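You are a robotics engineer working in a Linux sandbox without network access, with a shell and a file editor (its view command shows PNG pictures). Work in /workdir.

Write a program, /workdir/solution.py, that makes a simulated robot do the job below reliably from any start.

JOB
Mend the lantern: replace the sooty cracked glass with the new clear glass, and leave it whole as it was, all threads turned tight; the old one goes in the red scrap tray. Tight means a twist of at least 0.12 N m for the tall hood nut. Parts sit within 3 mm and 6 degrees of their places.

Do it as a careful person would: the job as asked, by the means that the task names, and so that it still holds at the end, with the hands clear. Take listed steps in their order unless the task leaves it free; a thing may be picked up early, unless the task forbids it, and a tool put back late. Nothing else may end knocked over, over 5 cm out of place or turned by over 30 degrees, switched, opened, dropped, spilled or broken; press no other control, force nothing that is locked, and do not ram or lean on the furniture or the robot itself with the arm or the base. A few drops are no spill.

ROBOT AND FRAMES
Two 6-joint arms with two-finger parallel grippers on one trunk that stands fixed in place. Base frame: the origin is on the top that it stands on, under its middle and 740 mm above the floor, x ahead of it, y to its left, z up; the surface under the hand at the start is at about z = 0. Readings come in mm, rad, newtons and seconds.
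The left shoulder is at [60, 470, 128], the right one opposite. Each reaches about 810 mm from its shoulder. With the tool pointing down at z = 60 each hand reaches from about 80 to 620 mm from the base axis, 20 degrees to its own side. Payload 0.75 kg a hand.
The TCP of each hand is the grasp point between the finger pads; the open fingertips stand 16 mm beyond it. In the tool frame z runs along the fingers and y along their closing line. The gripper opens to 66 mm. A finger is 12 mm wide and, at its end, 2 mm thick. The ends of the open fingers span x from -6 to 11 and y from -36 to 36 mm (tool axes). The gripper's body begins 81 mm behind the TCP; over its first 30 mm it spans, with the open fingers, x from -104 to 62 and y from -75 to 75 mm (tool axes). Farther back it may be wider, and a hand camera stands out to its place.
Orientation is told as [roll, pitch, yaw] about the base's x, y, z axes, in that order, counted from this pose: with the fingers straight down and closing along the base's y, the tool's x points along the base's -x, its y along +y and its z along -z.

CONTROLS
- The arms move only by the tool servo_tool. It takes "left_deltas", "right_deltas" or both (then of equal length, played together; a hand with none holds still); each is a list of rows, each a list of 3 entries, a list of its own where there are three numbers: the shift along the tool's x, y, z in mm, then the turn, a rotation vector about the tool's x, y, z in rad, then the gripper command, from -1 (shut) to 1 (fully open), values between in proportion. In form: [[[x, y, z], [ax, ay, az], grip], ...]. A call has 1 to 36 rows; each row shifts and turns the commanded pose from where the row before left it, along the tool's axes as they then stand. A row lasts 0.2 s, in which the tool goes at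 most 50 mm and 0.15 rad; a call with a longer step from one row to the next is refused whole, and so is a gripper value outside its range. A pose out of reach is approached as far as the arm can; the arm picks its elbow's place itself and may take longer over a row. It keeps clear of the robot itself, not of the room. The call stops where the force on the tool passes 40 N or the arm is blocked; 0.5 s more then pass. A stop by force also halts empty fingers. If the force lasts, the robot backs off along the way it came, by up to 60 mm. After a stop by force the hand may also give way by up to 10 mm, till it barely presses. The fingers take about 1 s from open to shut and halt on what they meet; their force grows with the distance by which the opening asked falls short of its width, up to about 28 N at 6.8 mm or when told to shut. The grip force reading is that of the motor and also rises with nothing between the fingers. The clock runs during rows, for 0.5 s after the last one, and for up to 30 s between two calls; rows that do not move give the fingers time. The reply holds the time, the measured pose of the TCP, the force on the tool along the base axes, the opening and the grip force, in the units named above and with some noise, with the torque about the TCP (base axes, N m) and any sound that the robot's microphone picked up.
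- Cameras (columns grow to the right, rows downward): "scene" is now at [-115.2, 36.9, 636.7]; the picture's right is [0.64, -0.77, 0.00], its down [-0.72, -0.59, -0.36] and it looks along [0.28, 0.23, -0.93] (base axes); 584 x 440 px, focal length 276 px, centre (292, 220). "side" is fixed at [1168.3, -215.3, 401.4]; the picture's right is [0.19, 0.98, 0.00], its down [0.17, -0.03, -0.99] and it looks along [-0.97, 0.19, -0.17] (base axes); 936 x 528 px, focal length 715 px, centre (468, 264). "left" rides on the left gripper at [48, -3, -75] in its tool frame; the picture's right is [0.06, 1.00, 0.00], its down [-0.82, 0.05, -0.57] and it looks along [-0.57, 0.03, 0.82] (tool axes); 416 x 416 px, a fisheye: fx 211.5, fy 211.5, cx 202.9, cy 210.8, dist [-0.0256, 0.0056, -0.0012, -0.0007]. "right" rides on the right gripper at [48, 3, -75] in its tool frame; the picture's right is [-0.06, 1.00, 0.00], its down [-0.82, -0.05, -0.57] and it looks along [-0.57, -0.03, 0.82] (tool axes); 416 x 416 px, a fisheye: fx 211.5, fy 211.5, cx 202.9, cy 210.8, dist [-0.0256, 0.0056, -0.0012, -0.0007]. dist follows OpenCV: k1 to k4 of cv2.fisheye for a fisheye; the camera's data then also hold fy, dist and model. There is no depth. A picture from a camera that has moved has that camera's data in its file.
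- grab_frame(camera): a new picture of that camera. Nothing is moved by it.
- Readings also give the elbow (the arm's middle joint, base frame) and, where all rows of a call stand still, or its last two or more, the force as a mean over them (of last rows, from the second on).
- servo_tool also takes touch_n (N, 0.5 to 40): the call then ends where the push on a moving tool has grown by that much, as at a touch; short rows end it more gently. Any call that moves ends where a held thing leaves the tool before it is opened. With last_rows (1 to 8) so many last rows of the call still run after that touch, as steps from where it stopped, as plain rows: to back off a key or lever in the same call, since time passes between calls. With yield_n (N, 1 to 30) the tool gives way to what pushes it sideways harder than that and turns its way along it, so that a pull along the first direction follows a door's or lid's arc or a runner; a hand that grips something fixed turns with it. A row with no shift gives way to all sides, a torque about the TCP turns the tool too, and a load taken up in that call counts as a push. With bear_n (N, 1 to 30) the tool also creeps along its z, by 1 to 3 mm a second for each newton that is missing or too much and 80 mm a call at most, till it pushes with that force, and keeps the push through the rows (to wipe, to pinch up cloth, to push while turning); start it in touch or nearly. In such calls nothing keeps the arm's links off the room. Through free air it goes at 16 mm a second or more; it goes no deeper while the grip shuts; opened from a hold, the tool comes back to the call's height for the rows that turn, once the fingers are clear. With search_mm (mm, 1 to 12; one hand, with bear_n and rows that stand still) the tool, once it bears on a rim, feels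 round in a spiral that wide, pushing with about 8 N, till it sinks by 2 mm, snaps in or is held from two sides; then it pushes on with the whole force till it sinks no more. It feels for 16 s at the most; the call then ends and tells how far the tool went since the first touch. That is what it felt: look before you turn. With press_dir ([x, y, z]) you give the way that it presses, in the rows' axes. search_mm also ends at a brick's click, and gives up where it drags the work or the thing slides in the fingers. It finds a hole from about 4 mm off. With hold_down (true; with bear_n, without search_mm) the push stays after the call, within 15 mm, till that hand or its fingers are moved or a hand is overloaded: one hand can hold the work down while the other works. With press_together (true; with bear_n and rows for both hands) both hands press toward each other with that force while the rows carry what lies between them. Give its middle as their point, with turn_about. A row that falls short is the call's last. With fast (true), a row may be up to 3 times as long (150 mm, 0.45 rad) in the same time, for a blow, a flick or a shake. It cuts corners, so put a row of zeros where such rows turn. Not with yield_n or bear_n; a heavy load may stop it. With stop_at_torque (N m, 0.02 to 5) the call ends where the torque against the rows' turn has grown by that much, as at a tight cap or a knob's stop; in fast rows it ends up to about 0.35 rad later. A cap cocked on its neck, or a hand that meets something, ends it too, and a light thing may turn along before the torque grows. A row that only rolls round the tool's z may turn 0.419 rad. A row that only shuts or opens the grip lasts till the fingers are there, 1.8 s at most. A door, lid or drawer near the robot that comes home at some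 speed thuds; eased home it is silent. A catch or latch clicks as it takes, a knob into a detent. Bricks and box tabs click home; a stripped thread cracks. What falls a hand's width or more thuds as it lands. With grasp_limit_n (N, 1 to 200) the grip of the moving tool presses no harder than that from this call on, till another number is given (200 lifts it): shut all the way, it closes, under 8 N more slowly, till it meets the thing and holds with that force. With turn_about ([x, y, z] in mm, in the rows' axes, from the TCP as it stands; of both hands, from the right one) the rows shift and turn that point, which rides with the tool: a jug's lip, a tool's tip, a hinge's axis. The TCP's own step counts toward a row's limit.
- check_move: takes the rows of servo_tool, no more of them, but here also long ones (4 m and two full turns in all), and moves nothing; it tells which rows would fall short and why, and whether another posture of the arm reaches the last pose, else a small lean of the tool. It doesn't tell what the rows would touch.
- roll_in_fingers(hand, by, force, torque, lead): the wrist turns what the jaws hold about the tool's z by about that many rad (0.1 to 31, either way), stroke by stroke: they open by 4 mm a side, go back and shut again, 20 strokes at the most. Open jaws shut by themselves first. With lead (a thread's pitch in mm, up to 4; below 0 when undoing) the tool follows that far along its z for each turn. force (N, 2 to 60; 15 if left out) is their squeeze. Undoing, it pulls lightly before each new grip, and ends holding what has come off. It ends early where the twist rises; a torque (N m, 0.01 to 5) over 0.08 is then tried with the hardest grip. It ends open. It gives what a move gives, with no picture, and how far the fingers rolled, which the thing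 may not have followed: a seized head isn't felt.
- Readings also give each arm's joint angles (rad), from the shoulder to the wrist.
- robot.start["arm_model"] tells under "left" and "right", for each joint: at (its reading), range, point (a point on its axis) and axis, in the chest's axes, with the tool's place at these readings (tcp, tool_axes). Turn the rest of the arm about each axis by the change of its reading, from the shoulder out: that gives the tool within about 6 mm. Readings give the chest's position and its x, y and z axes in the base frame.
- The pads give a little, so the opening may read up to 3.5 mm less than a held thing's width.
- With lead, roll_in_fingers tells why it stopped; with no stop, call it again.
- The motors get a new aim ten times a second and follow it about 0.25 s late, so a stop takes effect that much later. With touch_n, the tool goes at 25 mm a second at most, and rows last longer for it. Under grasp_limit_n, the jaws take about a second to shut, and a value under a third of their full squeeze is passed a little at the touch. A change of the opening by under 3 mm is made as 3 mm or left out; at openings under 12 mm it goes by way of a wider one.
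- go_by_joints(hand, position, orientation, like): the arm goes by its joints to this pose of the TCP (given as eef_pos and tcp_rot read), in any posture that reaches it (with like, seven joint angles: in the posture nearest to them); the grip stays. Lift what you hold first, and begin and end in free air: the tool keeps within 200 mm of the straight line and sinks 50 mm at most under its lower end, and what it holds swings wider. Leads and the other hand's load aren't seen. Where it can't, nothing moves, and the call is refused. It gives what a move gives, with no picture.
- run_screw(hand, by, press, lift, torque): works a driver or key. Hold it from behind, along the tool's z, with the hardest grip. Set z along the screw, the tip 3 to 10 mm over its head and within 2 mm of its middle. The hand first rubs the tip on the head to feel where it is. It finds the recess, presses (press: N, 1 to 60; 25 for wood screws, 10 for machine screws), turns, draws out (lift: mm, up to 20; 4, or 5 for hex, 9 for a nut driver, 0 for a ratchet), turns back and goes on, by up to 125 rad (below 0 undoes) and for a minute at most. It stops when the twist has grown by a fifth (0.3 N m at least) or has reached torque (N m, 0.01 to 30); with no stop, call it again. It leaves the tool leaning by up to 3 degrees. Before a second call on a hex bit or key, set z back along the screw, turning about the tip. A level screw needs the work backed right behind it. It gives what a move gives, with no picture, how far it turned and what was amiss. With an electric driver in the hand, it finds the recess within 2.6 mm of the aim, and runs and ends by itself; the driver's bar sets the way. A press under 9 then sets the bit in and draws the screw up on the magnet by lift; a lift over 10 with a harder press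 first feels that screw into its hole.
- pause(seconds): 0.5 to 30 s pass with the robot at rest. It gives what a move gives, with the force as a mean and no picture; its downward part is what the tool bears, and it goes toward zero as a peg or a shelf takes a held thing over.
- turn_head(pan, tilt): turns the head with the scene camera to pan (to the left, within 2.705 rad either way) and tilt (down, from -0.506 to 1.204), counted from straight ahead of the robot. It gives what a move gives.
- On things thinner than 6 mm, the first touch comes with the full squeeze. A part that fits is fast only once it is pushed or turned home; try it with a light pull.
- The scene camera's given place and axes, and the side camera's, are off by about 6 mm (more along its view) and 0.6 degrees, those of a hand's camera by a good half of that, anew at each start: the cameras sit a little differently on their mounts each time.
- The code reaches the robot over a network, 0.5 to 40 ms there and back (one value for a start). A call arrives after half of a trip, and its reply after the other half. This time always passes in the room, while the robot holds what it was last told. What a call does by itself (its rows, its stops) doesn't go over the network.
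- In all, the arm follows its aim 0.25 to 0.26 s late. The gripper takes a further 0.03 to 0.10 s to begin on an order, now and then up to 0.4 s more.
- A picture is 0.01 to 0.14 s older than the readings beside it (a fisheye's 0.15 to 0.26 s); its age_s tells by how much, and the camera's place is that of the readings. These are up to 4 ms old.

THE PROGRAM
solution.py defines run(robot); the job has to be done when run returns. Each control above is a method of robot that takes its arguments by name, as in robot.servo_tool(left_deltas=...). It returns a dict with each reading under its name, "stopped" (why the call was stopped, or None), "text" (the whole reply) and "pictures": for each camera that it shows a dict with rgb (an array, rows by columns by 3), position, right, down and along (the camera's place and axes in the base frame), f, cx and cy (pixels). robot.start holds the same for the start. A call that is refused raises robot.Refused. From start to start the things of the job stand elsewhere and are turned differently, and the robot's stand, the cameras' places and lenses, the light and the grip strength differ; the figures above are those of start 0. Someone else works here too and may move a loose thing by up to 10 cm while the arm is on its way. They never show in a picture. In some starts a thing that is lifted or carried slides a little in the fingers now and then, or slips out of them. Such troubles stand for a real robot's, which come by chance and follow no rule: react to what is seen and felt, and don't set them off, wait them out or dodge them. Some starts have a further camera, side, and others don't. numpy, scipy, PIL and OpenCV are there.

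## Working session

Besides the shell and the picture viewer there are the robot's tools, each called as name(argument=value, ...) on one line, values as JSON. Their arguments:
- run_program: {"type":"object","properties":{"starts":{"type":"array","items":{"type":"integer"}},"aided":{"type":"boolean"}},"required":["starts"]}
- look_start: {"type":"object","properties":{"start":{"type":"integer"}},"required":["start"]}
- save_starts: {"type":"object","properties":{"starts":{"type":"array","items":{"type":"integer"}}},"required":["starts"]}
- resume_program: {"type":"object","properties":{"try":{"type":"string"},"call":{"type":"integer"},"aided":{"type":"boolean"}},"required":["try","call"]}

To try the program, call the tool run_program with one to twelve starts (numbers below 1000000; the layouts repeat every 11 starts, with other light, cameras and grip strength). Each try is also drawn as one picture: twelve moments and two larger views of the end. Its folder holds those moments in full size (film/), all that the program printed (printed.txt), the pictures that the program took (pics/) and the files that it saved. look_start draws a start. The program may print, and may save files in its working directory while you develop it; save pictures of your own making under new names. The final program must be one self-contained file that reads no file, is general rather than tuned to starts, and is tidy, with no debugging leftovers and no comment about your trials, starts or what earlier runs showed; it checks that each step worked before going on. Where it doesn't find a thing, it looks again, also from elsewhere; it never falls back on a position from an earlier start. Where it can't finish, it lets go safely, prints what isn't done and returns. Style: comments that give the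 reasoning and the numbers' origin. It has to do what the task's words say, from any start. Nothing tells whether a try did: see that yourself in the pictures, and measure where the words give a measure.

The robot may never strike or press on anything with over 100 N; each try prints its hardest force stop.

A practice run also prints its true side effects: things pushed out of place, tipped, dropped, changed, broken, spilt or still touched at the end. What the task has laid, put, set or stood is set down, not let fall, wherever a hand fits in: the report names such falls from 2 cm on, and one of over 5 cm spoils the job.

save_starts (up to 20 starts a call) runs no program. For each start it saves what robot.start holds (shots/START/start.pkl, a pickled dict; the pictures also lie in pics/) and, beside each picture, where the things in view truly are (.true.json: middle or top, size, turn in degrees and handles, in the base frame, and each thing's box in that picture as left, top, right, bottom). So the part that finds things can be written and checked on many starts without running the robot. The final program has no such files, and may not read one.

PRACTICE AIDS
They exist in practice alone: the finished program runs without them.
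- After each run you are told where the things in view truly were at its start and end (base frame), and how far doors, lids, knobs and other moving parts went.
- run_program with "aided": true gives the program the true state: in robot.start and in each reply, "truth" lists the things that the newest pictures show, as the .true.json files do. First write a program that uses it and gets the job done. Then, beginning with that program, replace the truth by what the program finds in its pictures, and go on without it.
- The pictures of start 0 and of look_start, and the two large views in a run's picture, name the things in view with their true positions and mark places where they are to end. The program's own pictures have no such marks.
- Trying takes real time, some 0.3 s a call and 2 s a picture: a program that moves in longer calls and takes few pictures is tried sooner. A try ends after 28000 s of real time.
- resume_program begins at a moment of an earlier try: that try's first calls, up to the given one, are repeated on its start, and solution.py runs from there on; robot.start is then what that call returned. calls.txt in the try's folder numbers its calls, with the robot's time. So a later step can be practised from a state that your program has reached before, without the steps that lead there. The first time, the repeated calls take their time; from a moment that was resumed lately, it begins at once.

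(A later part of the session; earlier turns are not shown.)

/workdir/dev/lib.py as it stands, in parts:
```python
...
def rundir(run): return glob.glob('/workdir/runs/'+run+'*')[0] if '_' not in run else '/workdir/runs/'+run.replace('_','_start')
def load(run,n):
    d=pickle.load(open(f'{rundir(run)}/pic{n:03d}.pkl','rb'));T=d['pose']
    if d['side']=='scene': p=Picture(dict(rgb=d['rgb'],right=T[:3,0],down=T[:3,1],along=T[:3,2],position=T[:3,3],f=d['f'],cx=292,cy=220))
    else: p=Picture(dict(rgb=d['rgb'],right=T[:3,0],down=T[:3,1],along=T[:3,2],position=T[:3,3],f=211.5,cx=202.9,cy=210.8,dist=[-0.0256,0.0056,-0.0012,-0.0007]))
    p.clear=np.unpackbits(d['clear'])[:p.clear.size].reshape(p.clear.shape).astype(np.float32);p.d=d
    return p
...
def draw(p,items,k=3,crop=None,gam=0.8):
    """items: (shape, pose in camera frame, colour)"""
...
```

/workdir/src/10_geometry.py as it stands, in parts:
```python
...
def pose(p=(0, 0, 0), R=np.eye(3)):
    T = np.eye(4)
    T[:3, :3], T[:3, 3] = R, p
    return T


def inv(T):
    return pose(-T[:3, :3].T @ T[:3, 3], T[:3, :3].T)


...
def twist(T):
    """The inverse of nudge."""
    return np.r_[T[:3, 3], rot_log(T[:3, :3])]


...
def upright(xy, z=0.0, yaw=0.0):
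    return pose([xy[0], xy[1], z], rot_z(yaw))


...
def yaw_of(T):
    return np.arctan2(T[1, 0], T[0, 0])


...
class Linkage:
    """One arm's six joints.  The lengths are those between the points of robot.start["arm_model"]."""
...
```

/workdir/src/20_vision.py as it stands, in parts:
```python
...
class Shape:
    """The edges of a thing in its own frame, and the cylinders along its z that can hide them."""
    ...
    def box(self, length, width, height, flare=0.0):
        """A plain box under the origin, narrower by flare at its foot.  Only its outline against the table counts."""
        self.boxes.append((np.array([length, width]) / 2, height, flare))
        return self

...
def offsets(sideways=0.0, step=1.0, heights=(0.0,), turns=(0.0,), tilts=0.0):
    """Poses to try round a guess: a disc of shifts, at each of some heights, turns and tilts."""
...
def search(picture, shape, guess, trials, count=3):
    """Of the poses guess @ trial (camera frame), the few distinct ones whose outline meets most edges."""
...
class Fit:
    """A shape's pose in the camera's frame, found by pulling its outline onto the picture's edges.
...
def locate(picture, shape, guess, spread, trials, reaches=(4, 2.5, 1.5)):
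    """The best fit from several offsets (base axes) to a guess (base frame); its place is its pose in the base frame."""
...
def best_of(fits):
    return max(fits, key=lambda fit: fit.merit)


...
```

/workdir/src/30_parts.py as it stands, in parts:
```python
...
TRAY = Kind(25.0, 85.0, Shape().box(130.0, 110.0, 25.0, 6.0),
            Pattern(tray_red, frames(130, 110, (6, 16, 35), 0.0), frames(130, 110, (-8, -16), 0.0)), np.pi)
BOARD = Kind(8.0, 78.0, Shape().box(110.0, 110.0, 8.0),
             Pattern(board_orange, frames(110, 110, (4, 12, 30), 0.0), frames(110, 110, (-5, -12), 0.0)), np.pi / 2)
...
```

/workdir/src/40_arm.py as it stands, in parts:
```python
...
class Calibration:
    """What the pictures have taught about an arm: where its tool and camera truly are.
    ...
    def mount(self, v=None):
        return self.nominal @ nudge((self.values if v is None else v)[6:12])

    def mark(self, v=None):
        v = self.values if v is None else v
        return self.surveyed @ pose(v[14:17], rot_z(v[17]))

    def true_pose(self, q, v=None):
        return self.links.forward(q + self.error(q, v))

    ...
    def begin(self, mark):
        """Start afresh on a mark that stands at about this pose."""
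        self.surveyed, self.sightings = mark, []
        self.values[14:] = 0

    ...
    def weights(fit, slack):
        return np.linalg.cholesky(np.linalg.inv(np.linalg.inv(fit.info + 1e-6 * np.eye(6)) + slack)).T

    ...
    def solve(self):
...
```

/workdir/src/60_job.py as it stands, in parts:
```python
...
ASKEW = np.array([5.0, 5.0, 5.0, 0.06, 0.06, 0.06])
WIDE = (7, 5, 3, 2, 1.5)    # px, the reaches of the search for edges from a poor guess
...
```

```bash
cd /workdir; cat dev/harness.py dev/all.py dev/build.sh dev/t17.py dev/lib.py; ls runs | tail -40
```

```text
# development only: logs what the program sees and does
import pickle, time, traceback, re, os
LOG=open('log.txt','w',buffering=1)
DEG=np.array([1,1,1,57.3,57.3,57.3])
NOW={'t':0,'call':0,'pic':0,'truth':{},'job':None}
def note(*a):
    with np.printoptions(precision=1,suppress=True,linewidth=200):
        print('[%d %.0fs p%d]'%(NOW['call'],NOW['t'],NOW['pic']),*[('%.2f'%x if isinstance(x,float) else x) for x in a],file=LOG)
class Spy:
    def __init__(s,r): s._r=r; s.start=r.start; s.Refused=r.Refused
    def __getattr__(s,n):
        f=getattr(s._r,n)
        def g(**k):
            L=f(**k)
            NOW['call']+=1
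            if 'time_s' in L: NOW['t']=L['time_s']
            pass
            if L.get('truth') and n=='grab_frame': NOW['truth']=L['truth']
            if L.get('stopped'): note('STOP',n,{a:b for a,b in k.items() if 'deltas' not in a},L['stopped'][:150])
            extra=[l[:200] for l in L['text'].split('\n') if not l.startswith(('time_s','left_','right_','chest','head pan','taken','left joints','right joints','stopped','pictures','paused','waited','stops so far'))]
            if extra and n not in('check_move','grab_frame','pause'): note('TEXT',n,extra)
            return L
        return g
NAMES={'lantern':'tank','tray':'red scrap','board':'board','old glass':'sooty','new glass':'new clear','collar':'collar','hood':'green hood'}
def truth(th):
    name=NAMES.get(th.name,'nut')
    return ' '.join('T(%d,%d,%d y%d t%d)'%(*t['centre'][:2],t['foot_top_z'][1],t['yaw'],t.get('tilt',0)) for t in (NOW['truth'] or []) if name in t['name'] and 'centre' in t)
_look=Arm.look
def look(self,*a,**k):
    p=_look(self,*a,**k); NOW['pic']+=1;j=NOW['job']
    pickle.dump(dict(n=NOW['pic'],side=self.side,rgb=p.rgb.astype(np.uint8),clear=np.packbits(p.clear>0.5),pose=p.pose,mount=self.cal.mount(),q=self.q,width=self.width,truth=NOW['truth'],
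        load=self.load and self.load.name,grasp=self.grasp,things={t.name:(t.pose,t.mounted,t.rise,t.rest) for t in j.room.things},t=NOW['t']),open('pic%03d.pkl'%NOW['pic'],'wb'))
    return p
Arm.look=look
def status(a,tag=''):
    T=a.tool; s=a.side
    note(tag,'p',T[:3,3],'tilt',np.degrees(T[:2,2]),'roll %.2f'%a.q[5],'F',a.force,'tw %.3f'%a.twisting,'w',a.width,a.reply[s+'_gripper_force'])
def save_state(j,i):
    arms=[{k:v for k,v in a.__dict__.items() if k not in('robot','links','cal','reply','load')}|{'load':a.load and a.load.name,'cal':{k:v for k,v in a.cal.__dict__.items() if k!='links'}} for a in j.arms]
    things=[{k:v for k,v in t.__dict__.items() if k!='kind'} for t in j.room.things]
    pickle.dump(dict(arms=arms,things=things,fixed=j.room.fixed,bare=j.room.bare,main=j.main and j.main.side,call=NOW['call']),open('state%02d.pkl'%i,'wb'))
def load_state(j,path):
    d=pickle.load(open(path,'rb'))
    for t,x in zip(j.room.things,d['things']): t.__dict__.update(x)
    for a,x in zip(j.arms,d['arms']):
        a.cal.__dict__.update(x.pop('cal'));a.__dict__.update(x);a.load=a.load and [t for t in j.room.things if t.name==a.load][0]
        if a.side==d['main']: j.main=a
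    j.room.fixed,j.room.bare=d['fixed'],d['bare'];NOW['call']=d['call']
def drive(robot,resume=None,last=99):
    """resume=(run dir, step)"""
    j=NOW['job']=Job(Spy(robot));t0=time.time()
    if resume: load_state(j,'/workdir/runs/%s/state%02d.pkl'%resume)
    try:
        for i,(name,step) in enumerate(j.steps()):
            if resume and i<resume[1]: continue
            save_state(j,i);note('STEP',i,name,'real %.0f cpu %.0f'%(time.time()-t0,time.process_time()))
            if i>last: break
            j.do(step)
        else: save_state(j,i+1);note('STEP',i+1,'END')
    except Exception as e:
        note(traceback.format_exc());print('failed',name,repr(e));j.let_go()
    return j
def run(robot): drive(robot)
#!/bin/bash
# usage: build.sh [experiment.py]   (without: the final file, with the development lines taken out)
cd /workdir
if [ -n "$1" ]; then cat src/*.py dev/harness.py "$1" > solution.py; else cat src/*.py | grep -v '#D$' > solution.py; fi
python3 -m py_compile solution.py
from lib import *
import os
class R: 
    def __init__(s,st): s.start=st
def job(run,step,n=None):
    st=pickle.load(open('/workdir/shots/0/start.pkl','rb'))
    j=Job(R(st))
    d=pickle.load(open(rundir(run)+'/state%02d.pkl'%step,'rb'))
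    for t,x in zip(j.room.things,d['things']): t.__dict__.update(x)
    for a,x in zip(j.arms,d['arms']):
        a.cal.__dict__.update(x.pop('cal'));a.__dict__.update(x);a.load=None
        if a.side==d['main']: j.main=a
    j.room.fixed,j.room.bare=d['fixed'],d['bare']
    if n:
        p=load(run,n);a=[a for a in j.arms if a.side==p.d['side']][0];a.q=p.d['q'];a.width=p.d['width'];a.grasp=p.d['grasp']
        for t in j.room.things:
            t.pose,t.mounted,t.rise,t.rest=p.d['things'][t.name]
            if t.name==p.d['load']: a.load=t
    return j
if __name__=='__main__':
    n=len(glob.glob(rundir('014_0')+'/pic*.pkl'));step=len(glob.glob(rundir('014_0')+'/state*.pkl'))-1
    j=job('014_0',step,n);a=j.main;print(a.load.name,a.tool[:3,3],a.q)
    p=j.parking(a,a.load);print(p)
    for dz in (0,10,20,40,80): print(dz,j.room.gaps(a,[a.cal.readings_for(moved(a.tool,dz*UP))]),a.reaches(moved(a.tool,dz*UP)),a.cal.readings_for(moved(a.tool,dz*UP)))
import sys,glob,pickle,numpy as np,cv2
sys.path.insert(0,'/workdir/dev')
exec("".join(l for f in sorted(glob.glob("/workdir/src/*.py")) for l in open(f) if not l.rstrip().endswith("#D")))
from mont import mont,plot
from PIL import Image
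np.set_printoptions(precision=2,suppress=True,linewidth=200)
def rundir(run): return glob.glob('/workdir/runs/'+run+'*')[0] if '_' not in run else '/workdir/runs/'+run.replace('_','_start')
def load(run,n):
    d=pickle.load(open(f'{rundir(run)}/pic{n:03d}.pkl','rb'));T=d['pose']
    if d['side']=='scene': p=Picture(dict(rgb=d['rgb'],right=T[:3,0],down=T[:3,1],along=T[:3,2],position=T[:3,3],f=d['f'],cx=292,cy=220))
    else: p=Picture(dict(rgb=d['rgb'],right=T[:3,0],down=T[:3,1],along=T[:3,2],position=T[:3,3],f=211.5,cx=202.9,cy=210.8,dist=[-0.0256,0.0056,-0.0012,-0.0007]))
    p.clear=np.unpackbits(d['clear'])[:p.clear.size].reshape(p.clear.shape).astype(np.float32);p.d=d
    return p
def tr(p,name): return [t for t in p.d['truth'] or [] if name in t['name']]
def draw(p,items,k=3,crop=None,gam=0.8):
    """items: (shape, pose in camera frame, colour)"""
    im=cv2.resize((255*(p.rgb/255)**gam).astype(np.uint8),None,fx=k,fy=k,interpolation=cv2.INTER_CUBIC);al=[]
    for sh,T,c in items:
        P=sh.in_sight(T).points if isinstance(sh,Shape) else sh
        uv=p.project(apply(T,P));al.append(uv)
        for u in uv[p.sees(uv)]: cv2.circle(im,tuple(np.round(((u+.5)*k-.5)*16).astype(int)),14,c,-1,cv2.LINE_AA,4)
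    if crop is None: return im
    if np.isscalar(crop):
        al=np.vstack(al);m=(al.min(0)+al.max(0))/2;m=np.clip(m,crop/2,np.array(p.rgb.shape[1::-1])-crop/2).astype(int);crop=[m[0]-crop//2,m[1]-crop//2,m[0]+crop//2,m[1]+crop//2]
    return im[int(crop[1]*k):int(crop[3]*k),int(crop[0]*k):int(crop[2]*k)]
def profile(pics,poses,rs,zs,at=(0,0)):
    a=np.linspace(0,2*np.pi,120,endpoint=False);R,Z=np.meshgrid(rs,zs)
    P=np.stack([at[0]+R[...,None]*np.cos(a),at[1]+R[...,None]*np.sin(a),Z[...,None]+0*a],-1);t=np.stack([-np.sin(a),np.cos(a),0*a],-1);tot=0
    for p,T in zip(pics,poses):
        uv=p.pixels(apply(T,P));al=p.pixels(apply(T,P+.1*t))-uv;al/=norm(al)[...,None]
        s=cv2.GaussianBlur(p.rgb,(0,0),.6);du,dv=(p.sample(uv,cv2.Sobel(s,cv2.CV_32F,*d,scale=1/8)) for d in((1,0),(0,1)))
        g=norm(du*al[...,1:]-dv*al[...,:1])-norm(du*al[...,:1]+dv*al[...,1:]);tot=tot+(p.sees(uv)*g/(np.abs(g)+10)).mean(-1)
    return tot/len(pics)
def peaks(m,rs,zs,n=10):
    from scipy.ndimage import maximum_filter
    i,j=np.nonzero(m==maximum_filter(m,(13,7)));o=np.argsort(-m[i,j])[:n]
    return [(round(float(rs[j[k]]),2),round(float(zs[i[k]]),2),round(float(m[i[k],j[k]]),2)) for k in o]
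006_start3
007_start3
008_start3
009_start3
010_start3
010_start8
011_start22
011_start23
011_start24
011_start25
011_start26
011_start27
011_start28
011_start29
011_start30
011_start31
011_start32
012_start6
013_start1
013_start3
014_start0
014_start1
014_start10
014_start3
014_start4
014_start6
015_start3
016_start3
017_start33
017_start34
017_start35
017_start36
017_start37
017_start38
017_start39
017_start40
017_start41
017_start42
017_start43
018_start39
```

```bash
cd /workdir; sed -n 68,100p src/60_job.py; cat dev/sub.py; for s in 33 34 35 36 37 38 39 40 41 42 43; do echo == $s; grep -c . runs/017_start$s/log.txt; grep -E 'STEP|Trouble|SLIP' runs/017_start$s/log.txt | tail -3 | cut -c1-150; done
```

```text
                score, place = kind.pattern.find(pictures, (0, 0, z), 560, 5.0, turns)
                note('survey', thing.name, score, place[:3, 3], np.degrees(yaw_of(place)))  #D
                if score > 0.45:
                    self.record(thing, upright(place[:2, 3], thing.rest, yaw_of(place)))
            missing = [thing.name for thing, _, _ in wanted if thing.pose is None]
            if not missing:
                break
        else:
            raise Trouble("not found: " + ", ".join(missing))
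        self.room.map_table(pictures)
        # The clear glass hardly shows from the head.  It is on or by its board, where the hand will look for it.
        self.new.rest = BOARD.height + GLASS.height
        self.new.pose, self.new.doubt = upright(self.board.pose[:2, 3], self.new.rest), 90.0
        self.main = min(self.arms, key=lambda arm: arm.distance(self.lantern.pose[:3, 3]))

    # -- looking with the hand

    def look(self, arm):
        """A picture of the hand camera.  What the hand holds is measured in it, and then left out of it."""
        picture = arm.look()
        if arm.load:
            shape, guess = arm.load.shape, arm.tool @ arm.grasp
            fit = locate(picture, shape, guess, IN_HAND, offsets(2.0, 1.0, (-2.0, 0.0, 2.0)))
            if fit.support < 0.7:       # it may have slid in the fingers, or swung about the line between them
                swung = [arm.tool @ PADS @ pose(R=rot_y(a)) @ inv(PADS) @ arm.grasp for a in (0, -0.12, 0.12, -0.25, 0.25)]
                trials = offsets(10.0, 1.0, np.arange(-12.0, 5.0, 2.0))
                other = best_of(locate(picture, shape, T, ASKEW, trials, WIDE) for T in swung)
                fit = other if other.support > fit.support + 0.08 else fit
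            note('  held', arm.load.name, fit.support, fit.seen, twist(inv(guess) @ fit.place) * DEG, arm.width)  #D
            if fit.support > 0.5:
                arm.grasp = inv(arm.tool) @ fit.place
            picture.cover_shape(shape, inv(picture.pose) @ arm.tool @ arm.grasp)
        return picture
def sub(path,*pairs):
    path='/workdir/'+path
    s=open(path).read()
    for a,b in pairs:
        assert s.count(a)==1,(s.count(a),a)
        s=s.replace(a,b)
    open(path,'w').write(s)
def cut(path,start,end,new):
    path='/workdir/'+path
    s=open(path).read();a=s.index(start);b=s.index(end,a) if end else len(s)
    open(path,'w').write(s[:a]+new+s[b:])
== 33
390
[809 972s p98] SLIP second nut [150.  118.4 215.7]
    raise Trouble("the %s is not to be found" % thing.name)
<run_path>.Trouble: the second nut is not to be found
== 34
427
[659 820s p88] STEP 10 put on the first nut real 1551 cpu 45
    raise Trouble("the thread of the %s does not take" % nut.name)
<run_path>.Trouble: the thread of the first nut does not take
== 35
213
[335 419s p46] STEP 6 put the old glass in the tray real 883 cpu 17
    raise Trouble("the %s arm gets no steady view of the %s" % (arm.side, mark.name))
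<run_path>.Trouble: the right arm gets no steady view of the tray
== 36
216
[330 419s p47] STEP 6 put the old glass in the tray real 882 cpu 17
    raise Trouble("the %s arm gets no steady view of the %s" % (arm.side, mark.name))
<run_path>.Trouble: the right arm gets no steady view of the tray
== 37
221
[407 529s p53] STEP 7 put on the new glass real 1063 cpu 19
    raise Trouble("the %s arm gets no steady view of the %s" % (arm.side, mark.name))
<run_path>.Trouble: the left arm gets no steady view of the board
== 38
229
[375 500s p52] STEP 7 put on the new glass real 1011 cpu 17
    raise Trouble("a place is out of the %s arm's reach" % arm.side)
<run_path>.Trouble: a place is out of the left arm's reach
== 39
350
[743 989s p113] STEP 10 put on the first nut real 1879 cpu 93
    raise Trouble("the %s is not to be found" % thing.name)
<run_path>.Trouble: the first nut is not to be found
== 40
686
[830 993s p99] STEP 13 tighten the second nut real 2174 cpu 53
[937 1129s p107] STEP 14 take the hands away real 2563 cpu 55
[938 1136s p107] STEP 15 END
== 41
68
[10 11s p0] STEP 1 look the lantern over real 15 cpu 2
    raise Trouble("the %s arm gets no steady view of the %s" % (arm.side, mark.name))
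<run_path>.Trouble: the left arm gets no steady view of the lantern
== 42
157
[220 314s p33] SLIP second nut [203.4 123.8 192.9]
    raise Trouble("the %s is not to be found" % thing.name)
<run_path>.Trouble: the second nut is not to be found
== 43
241
[357 486s p51] STEP 7 put on the new glass real 1009 cpu 18
    raise Trouble("a place is out of the %s arm's reach" % arm.side)
<run_path>.Trouble: a place is out of the left arm's reach
```

```bash
cd /workdir; for s in 35 36 37 38 43; do echo == $s; grep -E 'sight|  cal|fingers' runs/017_start$s/log.txt | grep -v lantern | cut -c1-170 | tail -32 | head -24; done
```

```text
== 35
[401 531s p60] sight tray 1.00 160 [-0.2  0.8  0.6 -1.3 -0.3 -0.1]
[401 531s p60]   cal 8.92 [ 0.5  0.2 -0.3 -1.1 -0.9 -3.3] [-1.8  2.6 -6.3] [ 241.6 -200.7   25. ]
[404 535s p61] sight tray 1.00 159 [-1.1  4.8  2.9 -1.2  0.6 -0.3]
[404 535s p61]   cal 10.22 [ 0.5 -0.2 -0.  -1.  -0.7 -3. ] [-1.9  2.7 -6.3] [ 238.7 -203.7   25. ]
[407 539s p62] sight tray 1.00 160 [ 0.3 -0.  -0.7 -0.3  0.2  0.1]
[407 539s p62]   cal 10.53 [ 0.4 -0.2 -0.1 -0.9 -0.7 -3.2] [-1.9  2.7 -6.3] [ 238.4 -203.5   25. ]
[410 544s p63] sight tray 0.99 155 [ 0.7 -0.3 -0.2  0.  -0.2  0.1]
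[410 544s p63]   cal 10.35 [ 0.4 -0.3  0.  -0.9 -0.7 -3.2] [-2.   2.7 -6.3] [ 238.4 -203.6   24.9]
[413 550s p64] sight tray 1.00 160 [-0.  -0.  -0.1  0.2  0.4  0.1]
[413 550s p64]   cal 0.45 [ 0.2 -0.1 -0.  -0.6 -1.1 -0.7] [-1.8  2.6 -6.3] [ 239.6 -201.9   25. ]
[416 558s p65] sight tray 1.00 146 [-1.5 -1.2  1.  -0.7  0.1 -0.2]
[416 558s p65]   cal 1.33 [ 0.  -0.5  0.4 -0.4 -0.8 -2.3] [-1.9  2.6 -6.3] [ 236.9 -205.1   25. ]
[419 566s p66] sight tray 0.94 145 [-0.7  3.3 -0.8 -2.5 -0.   0.2]
[419 566s p66]   cal 8.09 [ 0.  -0.4  0.3 -0.3 -0.6 -1.4] [-1.9  2.6 -6.3] [ 236.3 -205.6   25. ]
[422 570s p67] sight tray 1.00 160 [ 1.3 -0.8  1.   0.7 -0.7  0.2]
[422 570s p67]   cal 8.90 [ 0.1 -0.3 -0.  -0.5 -0.7 -1.9] [-1.9  2.6 -6.3] [ 237.8 -204.2   25. ]
[425 573s p68] sight tray 0.99 160 [ 0.4  0.1  0.2 -0.4  0.5 -0.1]
[425 573s p68]   cal 8.30 [ 0.  -0.2 -0.1 -0.3 -0.7 -1.8] [-1.9  2.6 -6.3] [ 237.4 -204.    25. ]
[428 577s p69] sight tray 0.97 159 [-2.7  2.8  1.4  0.1  0.1 -0.4]
[428 577s p69]   cal 8.54 [ 0.  -1.1  0.5 -0.4 -0.6 -1.9] [-2.   2.6 -6.3] [ 235.6 -206.9   25. ]
[431 581s p70] sight tray 1.00 160 [ 0.6 -0.7 -0.6  0.  -0.4  0.2]
[431 581s p70]   cal 0.44 [ 0.2 -0.2 -0.  -0.6 -0.3 -0.3] [-1.8  2.6 -6.3] [ 237.5 -205.    25. ]
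[434 588s p71] sight tray 0.97 157 [ 0.4 -0.4  0.2  1.2 -0.3 -0.1]
[434 588s p71]   cal 2.68 [ 0.3 -0.2  0.  -0.9 -0.6 -1. ] [-1.8  2.7 -6.3] [ 239.  -204.5   25. ]
== 36
[402 534s p61] sight tray 1.00 160 [ 0.1 -1.  -0.1 -0.4  0.3  0.1]
[402 534s p61]   cal 6.73 [ 0.3 -0.3  0.2  0.6  2.9  4. ] [ 2.8 -1.7 -6.6] [ 223.5 -242.    25. ]
[405 537s p62] sight tray 1.00 154 [-4.3  0.4 -0.  -0.5 -0.9  0.1]
[405 537s p62]   cal 6.61 [ 0.4 -0.5  0.2  0.4  3.3  2.9] [ 2.8 -1.6 -6.6] [ 222.8 -244.9   25. ]
[408 541s p63] sight tray 1.00 160 [ 1.6 -1.9 -0.3  1.  -0.  -0. ]
[408 541s p63]   cal 8.38 [ 0.4 -1.1  1.   0.2  2.8  2.7] [ 2.8 -1.6 -6.6] [ 223.7 -244.5   24.9]
[411 546s p64] sight tray 1.00 160 [ 0.8 -1.6  0.2 -0.   0.  -0. ]
[411 546s p64]   cal 9.01 [ 0.5 -1.3  1.5  0.1  2.7  2.5] [ 2.7 -1.7 -6.6] [ 223.9 -244.5   24.9]
[414 552s p65] sight tray 1.00 160 [ 0.5 -0.8 -0.4  0.6 -0.3  0.1]
[414 552s p65]   cal 0.32 [ 0.3 -0.3  0.2 -0.4  2.2  0.5] [ 2.9 -1.8 -6.6] [ 230.7 -240.8   25. ]
[417 560s p66] sight tray 1.00 152 [-0.5  0.1  2.  -1.   0.5 -0.2]
[417 560s p66]   cal 1.82 [ 0.1 -1.3  1.1  0.2  2.5  0.6] [ 2.9 -1.9 -6.6] [ 224.6 -246.    25. ]
[420 567s p67] sight tray 0.93 148 [-0.4  3.3 -1.6 -1.4  2.5 -0.5]
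[420 567s p67]   cal 7.61 [ 0.2 -1.   0.9  0.4  2.6  2.5] [ 2.7 -1.9 -6.6] [ 225.1 -244.5   25. ]
[423 571s p68] sight tray 1.00 160 [ 2.6  0.3  1.2  0.4 -0.9  0.1]
[423 571s p68]   cal 9.11 [ 0.2 -0.8  0.6  0.   2.4  1.1] [ 2.8 -1.8 -6.6] [ 227.  -243.2   25. ]
[426 575s p69] sight tray 1.00 160 [ 0.4 -0.3 -0.4 -0.8  0.3  0. ]
[426 575s p69]   cal 8.16 [ 0.1 -0.6  0.4  0.2  2.5  1.1] [ 2.8 -1.8 -6.6] [ 226.7 -242.7   25. ]
[429 579s p70] sight tray 1.00 153 [-1.6  2.3 -0.1 -1.4  0.1 -0.1]
[429 579s p70]   cal 7.62 [ 0.1 -1.1  0.8  0.3  2.8  1.3] [ 2.7 -1.8 -6.6] [ 224.7 -244.9   24.9]
[432 583s p71] sight tray 1.00 160 [ 0.3 -0.7 -0.3  0.3 -0.6  0.1]
[432 583s p71]   cal 0.32 [ 0.3 -0.2  0.1 -0.3  2.7  0.3] [ 2.9 -1.8 -6.6] [ 229.  -242.9   25. ]
[435 589s p72] sight tray 1.00 160 [ 0.3 -0.7  0.1  0.1 -0.  -0. ]
[435 589s p72]   cal 0.82 [ 0.3 -0.2  0.2 -0.3  2.7  0.6] [ 2.9 -1.8 -6.6] [ 229.3 -242.6   25. ]
== 37
[437 592s p62] sight board 0.99 160 [ 0.2  0.1 -0.5 -0.4  1.   0. ]
[437 592s p62]   cal 4.27 [-0.1 -0.6  1.1  1.1  1.4 -5.2] [3.4 2.  4.1] [-98.8 149.9   8. ]
[440 596s p63] sight board 0.82 160 [-3.8 -1.  -1.3 -0.9 -1.4  0.9]
[440 596s p63]   cal 7.77 [-0.2 -1.1  1.7  1.2  0.5 -5.5] [3.5 2.  4.1] [-99.7 148.5   8. ]
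[443 600s p64] sight board 0.93 160 [ 2.3  0.8 -0.1  0.2  2.2 -0.3]
[443 600s p64]   cal 9.45 [-0.2 -0.5  1.   1.1  1.2 -5.8] [3.5 2.  4.1] [-99.6 148.6   8. ]
[446 606s p65] sight board 0.90 160 [ 1.6  0.5  0.3  0.4  1.2 -0.2]
[446 606s p65]   cal 11.22 [-0.2 -0.1  0.3  1.   1.8 -5.8] [3.5 2.  4.1] [-99.4 148.9   8. ]
[449 614s p66] sight board 0.97 160 [ 0.7  0.2  0.1  0.2  1.2 -0.2]
[449 614s p66]   cal 0.45 [ 0.1  0.1  0.1  0.8  2.9 -1.1] [3.4 2.1 4.1] [-97.8 154.1   8. ]
[452 620s p67] sight board 0.90 155 [ 0.7 -5.  -1.6 -0.  -1.2  0.3]
[452 620s p67]   cal 3.10 [-0.1  0.5 -0.4  0.9  2.2 -5.8] [3.4 2.1 4.1] [-100.4  147.4    8. ]
[455 626s p68] sight board 0.99 149 [-1.2 -0.6  1.8 -0.7 -1.5  0.3]
[455 626s p68]   cal 4.98 [-0.  -0.2  0.6  0.9  1.6 -5.6] [3.4 2.  4.1] [-99.5 148.8   8. ]
[458 630s p69] sight board 0.95 160 [ 1.2  0.4 -0.2  0.1  1.2 -0.2]
[458 630s p69]   cal 5.56 [ 0.  -0.2  0.6  0.8  1.8 -5.8] [3.4 2.  4.1] [-98.9 149.7   8. ]
[461 634s p70] sight board 0.99 160 [ 0.1 -0.3 -0.5 -0.4  0.3  0.1]
[461 634s p70]   cal 5.94 [-0.  -0.1  0.6  0.8  1.9 -5.8] [3.4 2.1 4.1] [-99.  149.7   8. ]
[464 638s p71] sight board 0.85 160 [-4.4 -0.4 -0.8 -1.2 -1.8  0.9]
[464 638s p71]   cal 10.33 [-0.  -0.4  0.9  0.9  1.4 -5.7] [3.5 2.  4.1] [-99.7 148.7   8. ]
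[467 642s p72] sight board 0.96 160 [ 1.7  0.4  0.2  0.   1.2 -0.1]
[467 642s p72]   cal 0.34 [ 0.1  0.1  0.1  0.9  2.6 -1.1] [3.4 2.1 4.1] [-98.5 153.    8. ]
[470 648s p73] sight board 0.91 160 [ 0.3  0.2  0.1  0.6  0.2 -0.2]
[470 648s p73]   cal 0.68 [ 0.2  0.1  0.1  0.7  2.6 -1.5] [3.4 2.1 4.1] [-97.8 153.1   8. ]
== 38
[389 533s p56]   cal 6.17 [ 1.  -0.1 -2.4  3.3 -0.6  2.5] [-1.   0.8 -1.2] [ 56.4 207.8   8.1]
[392 540s p57] sight board 1.00 160 [-0.3  0.9  0.  -1.1 -0.6  0.2]
[392 540s p57]   cal 7.71 [ 0.9  0.  -2.4  3.6 -0.3  2.5] [-1.   0.8 -1.2] [ 55.2 208.9   8.1]
[395 545s p58] sight board 0.92 144 [-0.5 -0.3  0.3  1.2  0.5 -0.2]
[395 545s p58]   cal 6.20 [ 1.  -0.1 -2.8  3.4 -0.6  2.6] [-1.   0.8 -1.2] [ 55.9 207.8   8.1]
[398 550s p59] sight board 0.92 150 [ 0.3 -0.   0.3  0.1 -0.9 -0.1]
[398 550s p59]   cal 0.30 [-0.2 -0.2 -0.3  4.5 -0.6  0.6] [-1.   0.8 -1.2] [ 54.5 207.5   8. ]
[401 555s p60] sight board 0.94 160 [ 2.1  2.1 -2.5 -0.2  0.2  0. ]
[401 555s p60]   cal 1.62 [ 0.3 -0.7 -0.3  3.8 -0.5  3. ] [-1.   0.8 -1.2] [ 57.2 210.1   8. ]
[404 559s p61] sight board 0.95 160 [ 0.1 -0.   0.3  0.3  1.2  0.1]
[404 559s p61]   cal 2.23 [ 0.3 -0.7 -0.4  3.7 -0.5  3. ] [-1.   0.8 -1.2] [ 57.7 210.1   8. ]
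[407 563s p62] sight board 0.87 160 [-0.2 -2.   0.6  1.4  0.3 -0.5]
[407 563s p62]   cal 5.70 [ 0.3 -0.7 -0.4  3.7 -0.7  2.7] [-1.   0.8 -1.2] [ 57.5 209.2   8. ]
[410 567s p63] sight board 0.97 160 [ 0.3  1.6  0.5 -1.2 -0.4  0.3]
[410 567s p63]   cal 7.15 [ 0.3 -0.4 -0.9  3.7 -0.5  2.8] [-1.   0.8 -1.2] [ 57.5 209.5   8.1]
[413 572s p64] sight board 0.97 160 [ 0.1  1.5  0.5 -0.7 -0.4  0.2]
[413 572s p64]   cal 8.03 [ 0.2 -0.2 -1.2  3.8 -0.4  2.7] [-1.   0.8 -1.2] [ 57.1 209.8   8.1]
[416 578s p65] sight board 1.00 160 [-0.4  0.8  0.2 -1.2 -0.1  0.2]
[416 578s p65]   cal 0.22 [-0.2  0.  -0.7  4.2  0.6  0.4] [-1.   0.8 -1.2] [ 56.7 214.1   8. ]
[419 585s p66] sight board 0.91 145 [-2.3  0.1 -0.5  2.   0.8 -0.3]
[419 585s p66]   cal 4.75 [ 0.1 -0.1 -0.9  3.7 -0.1  2.1] [-1.   0.7 -1.2] [ 57.7 209.6   8. ]
[422 590s p67] sight board 0.96 147 [-0.3 -1.2  1.3  0.4 -0.6 -0.2]
[422 590s p67]   cal 4.42 [ 0.2 -0.5 -0.7  3.5 -0.5  2.5] [-1.   0.7 -1.2] [ 58.6 208.9   8. ]
[425 594s p68] sight board 0.89 160 [ 1.2  1.1 -0.5 -0.9 -1.  -0.1]
== 43
[390 552s p61]   cal 7.37 [ 0.1 -1.6  1.5  4.  -0.9 -1.8] [0.6 4.8 3.3] [-195.3  178.9    8. ]
[393 557s p62] sight board 0.99 160 [2.1 0.1 0.4 0.1 0.9 0.1]
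[393 557s p62]   cal 9.01 [ 0.1 -1.2  1.   4.  -0.5 -1.7] [0.6 4.8 3.3] [-195.2  179.1    8. ]
[396 561s p63] sight board 0.99 160 [ 2.   0.5  0.1 -0.2  0.9  0.1]
[396 561s p63]   cal 10.07 [ 0.1 -1.   0.6  4.  -0.2 -1.6] [0.6 4.8 3.3] [-195.2  179.3    8. ]
[399 568s p64] sight board 0.98 160 [0.6 0.2 0.1 0.2 1.  0.1]
[399 568s p64]   cal 0.26 [ 0.1 -0.1 -0.1  3.9  1.  -0.4] [0.7 4.8 3.3] [-194.4  180.1    8. ]
[402 575s p65] sight board 0.99 142 [-0.5 -1.2 -0.9 -0.6 -1.3  0.3]
[402 575s p65]   cal 2.81 [ 0.1 -0.2 -0.1  4.   0.2 -1.4] [0.8 4.8 3.3] [-197.5  176.6    8. ]
[405 580s p66] sight board 0.95 145 [-0.8 -0.9  0.8  0.7 -0.8 -0.4]
[405 580s p66]   cal 4.11 [ 0.2 -0.8  0.8  3.6 -0.4 -2. ] [0.7 4.7 3.3] [-195.7  177.     8. ]
[408 585s p67] sight board 1.00 160 [ 0.2 -1.  -0.4 -0.6  1.6  0.1]
[408 585s p67]   cal 4.05 [ 0.2 -0.9  0.8  3.8 -0.2 -1.5] [0.8 4.8 3.3] [-195.2  178.3    8. ]
[411 588s p68] sight board 0.99 160 [-0.5 -0.2  0.2 -0.1 -0.2  0. ]
[411 588s p68]   cal 4.06 [ 0.1 -1.   0.8  3.9 -0.2 -1.5] [0.8 4.8 3.3] [-195.3  178.4    8. ]
[414 592s p69] sight board 0.81 160 [-1.3  0.1  2.1  0.7 -2.2 -1.1]
[414 592s p69]   cal 8.89 [ 0.1 -1.4  1.3  3.9 -0.6 -1.6] [0.7 4.8 3.3] [-194.9  178.9    8. ]
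[417 597s p70] sight board 0.99 160 [ 1.6  0.1  0.4 -0.   0.9  0.1]
[417 597s p70]   cal 0.25 [ 0.  -0.1 -0.1  4.   0.6 -0.4] [0.7 4.8 3.3] [-195.4  178.8    8. ]
[420 603s p71] sight board 0.99 160 [ 0.2  0.2 -0.1 -0.1  0.  -0. ]
[420 603s p71]   cal 0.30 [-0.  -0.1 -0.1  4.1  0.6 -0. ] [0.7 4.8 3.3] [-195.7  178.8    8. ]
[423 610s p72] sight board 0.99 160 [-0.   0.  -0.1  0.1  0.6  0. ]
[423 610s p72]   cal 1.33 [ 0.  -0.1 -0.1  4.   0.8 -0.1] [0.8 4.8 3.3] [-195.2  179.2    8. ]
[426 616s p73] sight board 1.00 145 [-1.8 -1.3 -0.2 -0.5 -1.1  0.3]
```

```bash
cd /workdir/dev; cat > b1.py <<'E'
from t17 import *
import sys
ims=[]
for run,name,ns in (('017_35','tray',(64,65,66,67)),('017_37','board',(66,67,68,71))):
    for n in ns:
        p=load(run,n);K=TRAY if name=='tray' else BOARD
        T=p.d['things'][name][0]
        f=locate(p,K.shape,T,ASKEW,offsets(6.0,1.5),WIDE)
        print(run,n,f.support,f.contrast,f.keyed,twist(inv(T)@f.place)*[1,1,1,57,57,57])
        ims.append(draw(p,[(K.shape,f.pose,(0,0,255))],k=2,crop=260))
Image.fromarray(np.vstack([np.hstack(ims[:4]),np.hstack(ims[4:])])).save('m.png')
E
python3 b1.py
```

```text
017_35 64 1.0 0.7789335 1.0 [-0.03 -0.04 -0.15  0.15  0.36  0.06]
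017_35 65 1.0 0.865247 1.0 [-1.53 -1.2   0.99 -0.71  0.07 -0.22]
017_35 66 0.9448275862068966 0.7344512 0.9448275862068966 [-0.69  3.34 -0.84 -2.48 -0.01  0.22]
017_35 67 1.0 0.87510216 1.0 [ 1.3  -0.8   1.03  0.7  -0.72  0.17]
017_37 66 0.9625 0.57354975 0.9625 [ 0.66  0.24  0.11  0.23  1.22 -0.2 ]
017_37 67 0.9096774193548387 0.44554386 0.9096774193548387 [ 0.68 -5.02 -1.59 -0.01 -1.25  0.33]
017_37 68 0.9865771812080537 0.51407933 0.9865771812080537 [-1.2  -0.57  1.82 -0.71 -1.49  0.26]
017_37 71 0.85 0.4023281 0.85 [-4.38 -0.44 -0.78 -1.23 -1.75  0.9 ]
```

View /workdir/dev/m.png

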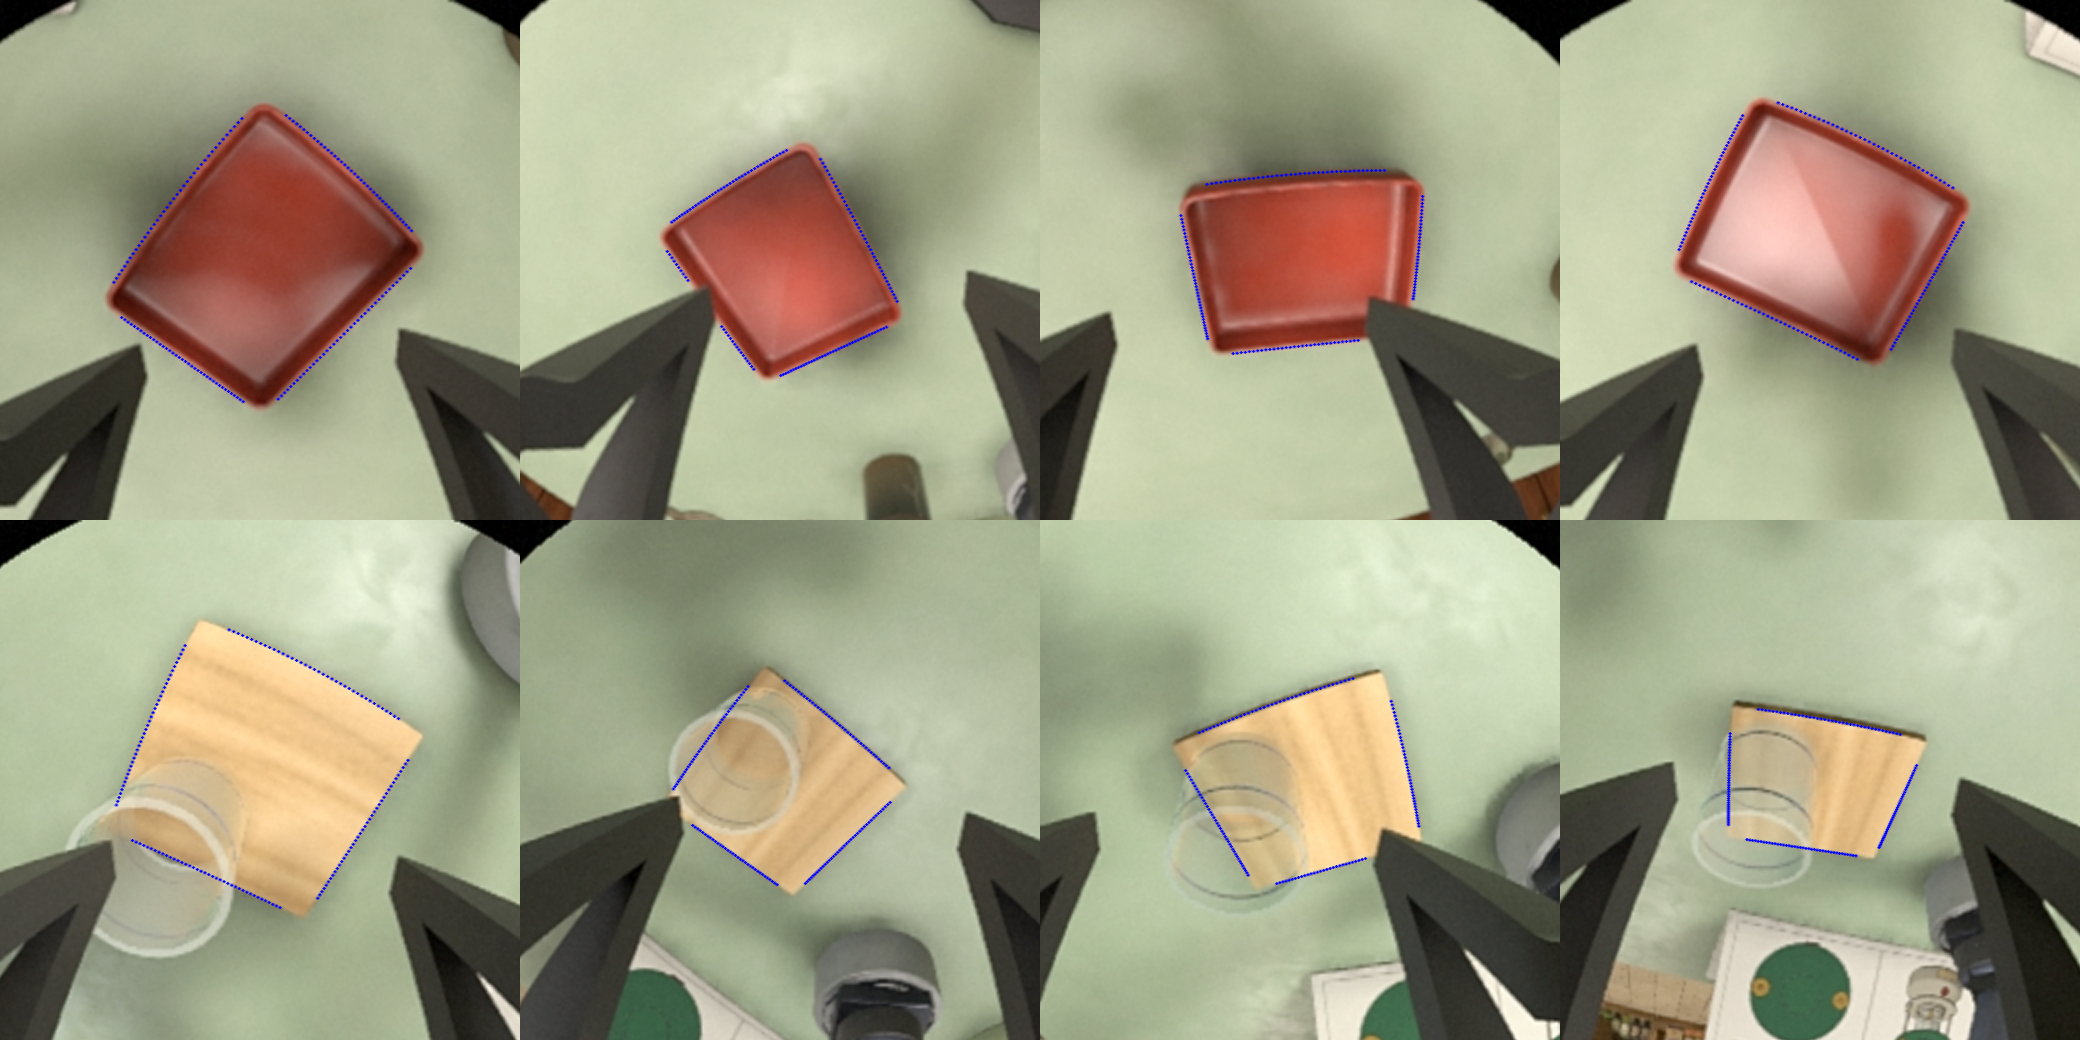

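```bash
cd /workdir/dev; cat > b2.py <<'E'
from t17 import *
import sys,re
def sights(run):
    out=[]
    for l in open(rundir(run)+'/log.txt'):
        m=re.match(r'\[\d+ \d+s p(\d+)\] sight (tray|board) ([\d.]+)',l)
        if m and float(m[3])>0.6: out.append((int(m[1]),m[2]))
    return out
def loc(p,shape,T,hue):
    pic=p.hues if hue else p
    axes=pose(R=T[:3,:3])
    starts=search(pic,shape,inv(pic.pose)@T,inv(axes)@offsets(6.0,1.5)@axes)
    f=best_of(Fit(pic,shape,S,ASKEW,WIDE) for S in starts);f.place=pic.pose@f.pose
    return f
def trial(run,variants):
    S=sights(run)[-16:];name=S[0][1];ps=[load(run,n) for n,_ in S]
    for tag,shape,hue in variants[name]:
        side=ps[0].d['side'];c=Calibration(Linkage(side),side)
        T=ps[-1].d['things'][name][0];c.begin(upright(T[:2,3],T[2,3],yaw_of(T)))
        m=twist(inv(c.nominal)@ps[-1].d['mount'])
        ff=type('F',(),{})();ff.pose=inv(ps[-1].d['mount']);ff.info=np.diag([100,100,100,1e5,1e5,1e5.__float__()]);c.fingers=ff
        sup=[]
        for p in ps:
            f=loc(p,shape,p.d['things'][name][0],hue);sup.append(f.support)
            c.sightings.append((p.d['q'],inv(f.pose),c.weights(f,c.SLACK)))
        c.solve();w=c.solve()
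        r=np.array([W@twist(seen@inv(c.true_pose(q)@c.mount())@c.mark()) for q,seen,W in c.sightings])
        t=[t for t in ps[-1].d['truth'] if ('red scrap' if name=='tray' else 'board') in t['name']]
        print(run,name,tag,'sup %.2f rms %.2f worst %.1f'%(np.mean(sup),np.sqrt((r**2).mean()),w),np.degrees(c.values[:6]).round(1),c.mark()[:2,3].round(1),t[0]['centre'][:2] if t else '')
if __name__=='__main__':
    V={'board':[('hue foot',Shape().box(110.,110.,8.),1),('hue top ',Shape().box(110.,110.,0.),1),('rgb foot',Shape().box(110.,110.,8.),0),('rgb top ',Shape().box(110.,110.,0.),0),('hue top+',Shape().box(111.,111.,0.),1)],
       'tray':[('hue f6  ',Shape().box(130.,110.,25.,6.),1),('hue top ',Shape().box(130.,110.,0.),1),('hue f3  ',Shape().box(130.,110.,25.,3.),1),('hue f0  ',Shape().box(130.,110.,25.,0.),1),('rgb f6  ',Shape().box(130.,110.,25.,6.),0),('rgb f3  ',Shape().box(130.,110.,25.,3.),0),('rgb f0  ',Shape().box(130.,110.,25.,0.),0)]}
    for run in ('017_35','017_36','017_37','017_38','017_43'): trial(run,V)
E
python3 b2.py
```

```text
017_35 tray hue f6   sup 0.99 rms 1.86 worst 9.6 [ 0.1 -3.   2.  -0.7 -0.8 -2.1] [ 234.  -211.3] [236.0, -201.0]
017_35 tray hue top  sup 0.98 rms 1.00 worst 3.1 [ 0.1 -1.3  0.7 -0.9 -0.9 -3. ] [ 238.3 -206.5] [236.0, -201.0]
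017_35 tray hue f3   sup 0.99 rms 1.12 worst 3.7 [ 0.2 -0.8  0.3 -1.  -0.9 -3. ] [ 239.4 -205.1] [236.0, -201.0]
017_35 tray hue f0   sup 0.98 rms 2.66 worst 13.7 [ 0.1  2.  -2.1 -1.1 -0.9 -3. ] [ 247.1 -195.8] [236.0, -201.0]
017_35 tray rgb f6   sup 0.93 rms 5.35 worst 18.4 [ 0.4 -1.6  0.9 -1.5  0.4 -2.1] [ 238.9 -208.2] [236.0, -201.0]
017_35 tray rgb f3   sup 0.93 rms 4.57 worst 15.9 [ 0.3 -1.5  0.8 -1.3  0.3 -3.4] [ 239.3 -206.9] [236.0, -201.0]
017_35 tray rgb f0   sup 0.92 rms 3.63 worst 9.8 [ 0.1  2.6 -1.4 -1.3 -0.1 -2.8] [ 249.  -194.1] [236.0, -201.0]
017_36 tray hue f6   sup 0.99 rms 2.22 worst 8.9 [ 0.1 -2.7  2.2 -0.1  2.7  1.5] [ 223.9 -248.5] [239.0, -240.0]
017_36 tray hue top  sup 0.98 rms 3.87 worst 26.1 [ 0.1 -0.8  0.9 -0.2  2.5  0.5] [ 228.4 -243.6] [239.0, -240.0]
017_36 tray hue f3   sup 1.00 rms 1.23 worst 4.1 [ 0.2 -0.6  0.6 -0.3  2.5  0.2] [ 229.2 -243.1] [239.0, -240.0]
017_36 tray hue f0   sup 1.00 rms 2.46 worst 10.4 [ 0.2  1.7 -2.1 -0.7  2.5 -0.5] [ 236.8 -235.8] [239.0, -240.0]
017_36 tray rgb f6   sup 0.93 rms 5.39 worst 19.6 [ 0.4 -1.3  0.5 -0.5  3.7  1.8] [ 229.8 -244.1] [239.0, -240.0]
017_36 tray rgb f3   sup 0.94 rms 4.16 worst 13.8 [ 0.2 -0.8  0.2 -0.2  3.7  1.7] [ 230.1 -241.6] [239.0, -240.0]
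017_36 tray rgb f0   sup 0.93 rms 3.86 worst 12.2 [ 0.2  2.5 -1.5 -0.5  3.5  1.2] [ 238.5 -233.5] [239.0, -240.0]
017_37 board hue foot sup 0.93 rms 2.78 worst 12.7 [ 0.   0.2 -0.1  0.8  2.1 -5.7] [-99.5 149. ] [-88.0, 152.0]
017_37 board hue top  sup 0.95 rms 0.56 worst 1.9 [ 0.1  0.4  0.1  0.7  2.8 -5.7] [-97.7 151.9] [-88.0, 152.0]
017_37 board rgb foot sup 0.91 rms 3.25 worst 13.6 [-0.1 -0.2  0.4  1.   1.6 -5.4] [-99.8 149.9] [-88.0, 152.0]
017_37 board rgb top  sup 0.92 rms 1.53 worst 9.3 [ 0.   0.6  0.1  0.7  2.4 -5.9] [-99.4 149.1] [-88.0, 152.0]
017_37 board hue top+ sup 0.95 rms 0.76 worst 2.9 [ 0.1  0.8 -0.   0.7  3.  -5.7] [-98.6 150. ] [-88.0, 152.0]
017_38 board hue foot sup 0.94 rms 1.83 worst 7.8 [ 0.   0.1 -2.5  3.7 -0.4  2.8] [ 58.6 208.8] [60.0, 218.0]
017_38 board hue top  sup 0.95 rms 0.87 worst 3.3 [-0.1 -0.5 -0.3  4.1  0.2  3.7] [ 56.8 215. ] [60.0, 218.0]
017_38 board rgb foot sup 0.91 rms 2.38 worst 6.4 [-0.1  0.7 -1.8  4.   0.2  3.6] [ 57.2 207.7] [60.0, 218.0]
017_38 board rgb top  sup 0.90 rms 2.17 worst 8.2 [-0.3  0.2 -0.8  4.5  0.5  4.1] [ 55.5 212.9] [60.0, 218.0]
017_38 board hue top+ sup 0.95 rms 0.92 worst 3.5 [-0.1 -0.1 -0.7  4.1  0.5  3.7] [ 56.9 212.9] [60.0, 218.0]
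017_43 board hue foot sup 0.97 rms 2.38 worst 10.4 [-0.  -1.1  0.6  4.  -0.2 -1.5] [-194.3  179.3] [-186.0, 179.0]
017_43 board hue top  sup 0.98 rms 0.74 worst 2.6 [-0.1 -0.  -0.4  4.2  1.1 -0.9] [-194.2  180.5] [-186.0, 179.0]
017_43 board rgb foot sup 0.97 rms 2.49 worst 9.1 [-0.  -1.1  0.9  4.  -0.3 -1.2] [-195.6  178.1] [-186.0, 179.0]
017_43 board rgb top  sup 0.98 rms 1.20 worst 4.0 [-0.1 -0.1 -0.   4.2  0.8 -0.9] [-195.4  179.1] [-186.0, 179.0]
017_43 board hue top+ sup 0.98 rms 0.82 worst 2.5 [-0.1  0.2 -0.2  4.2  1.2 -0.8] [-195.4  179.1] [-186.0, 179.0]
```

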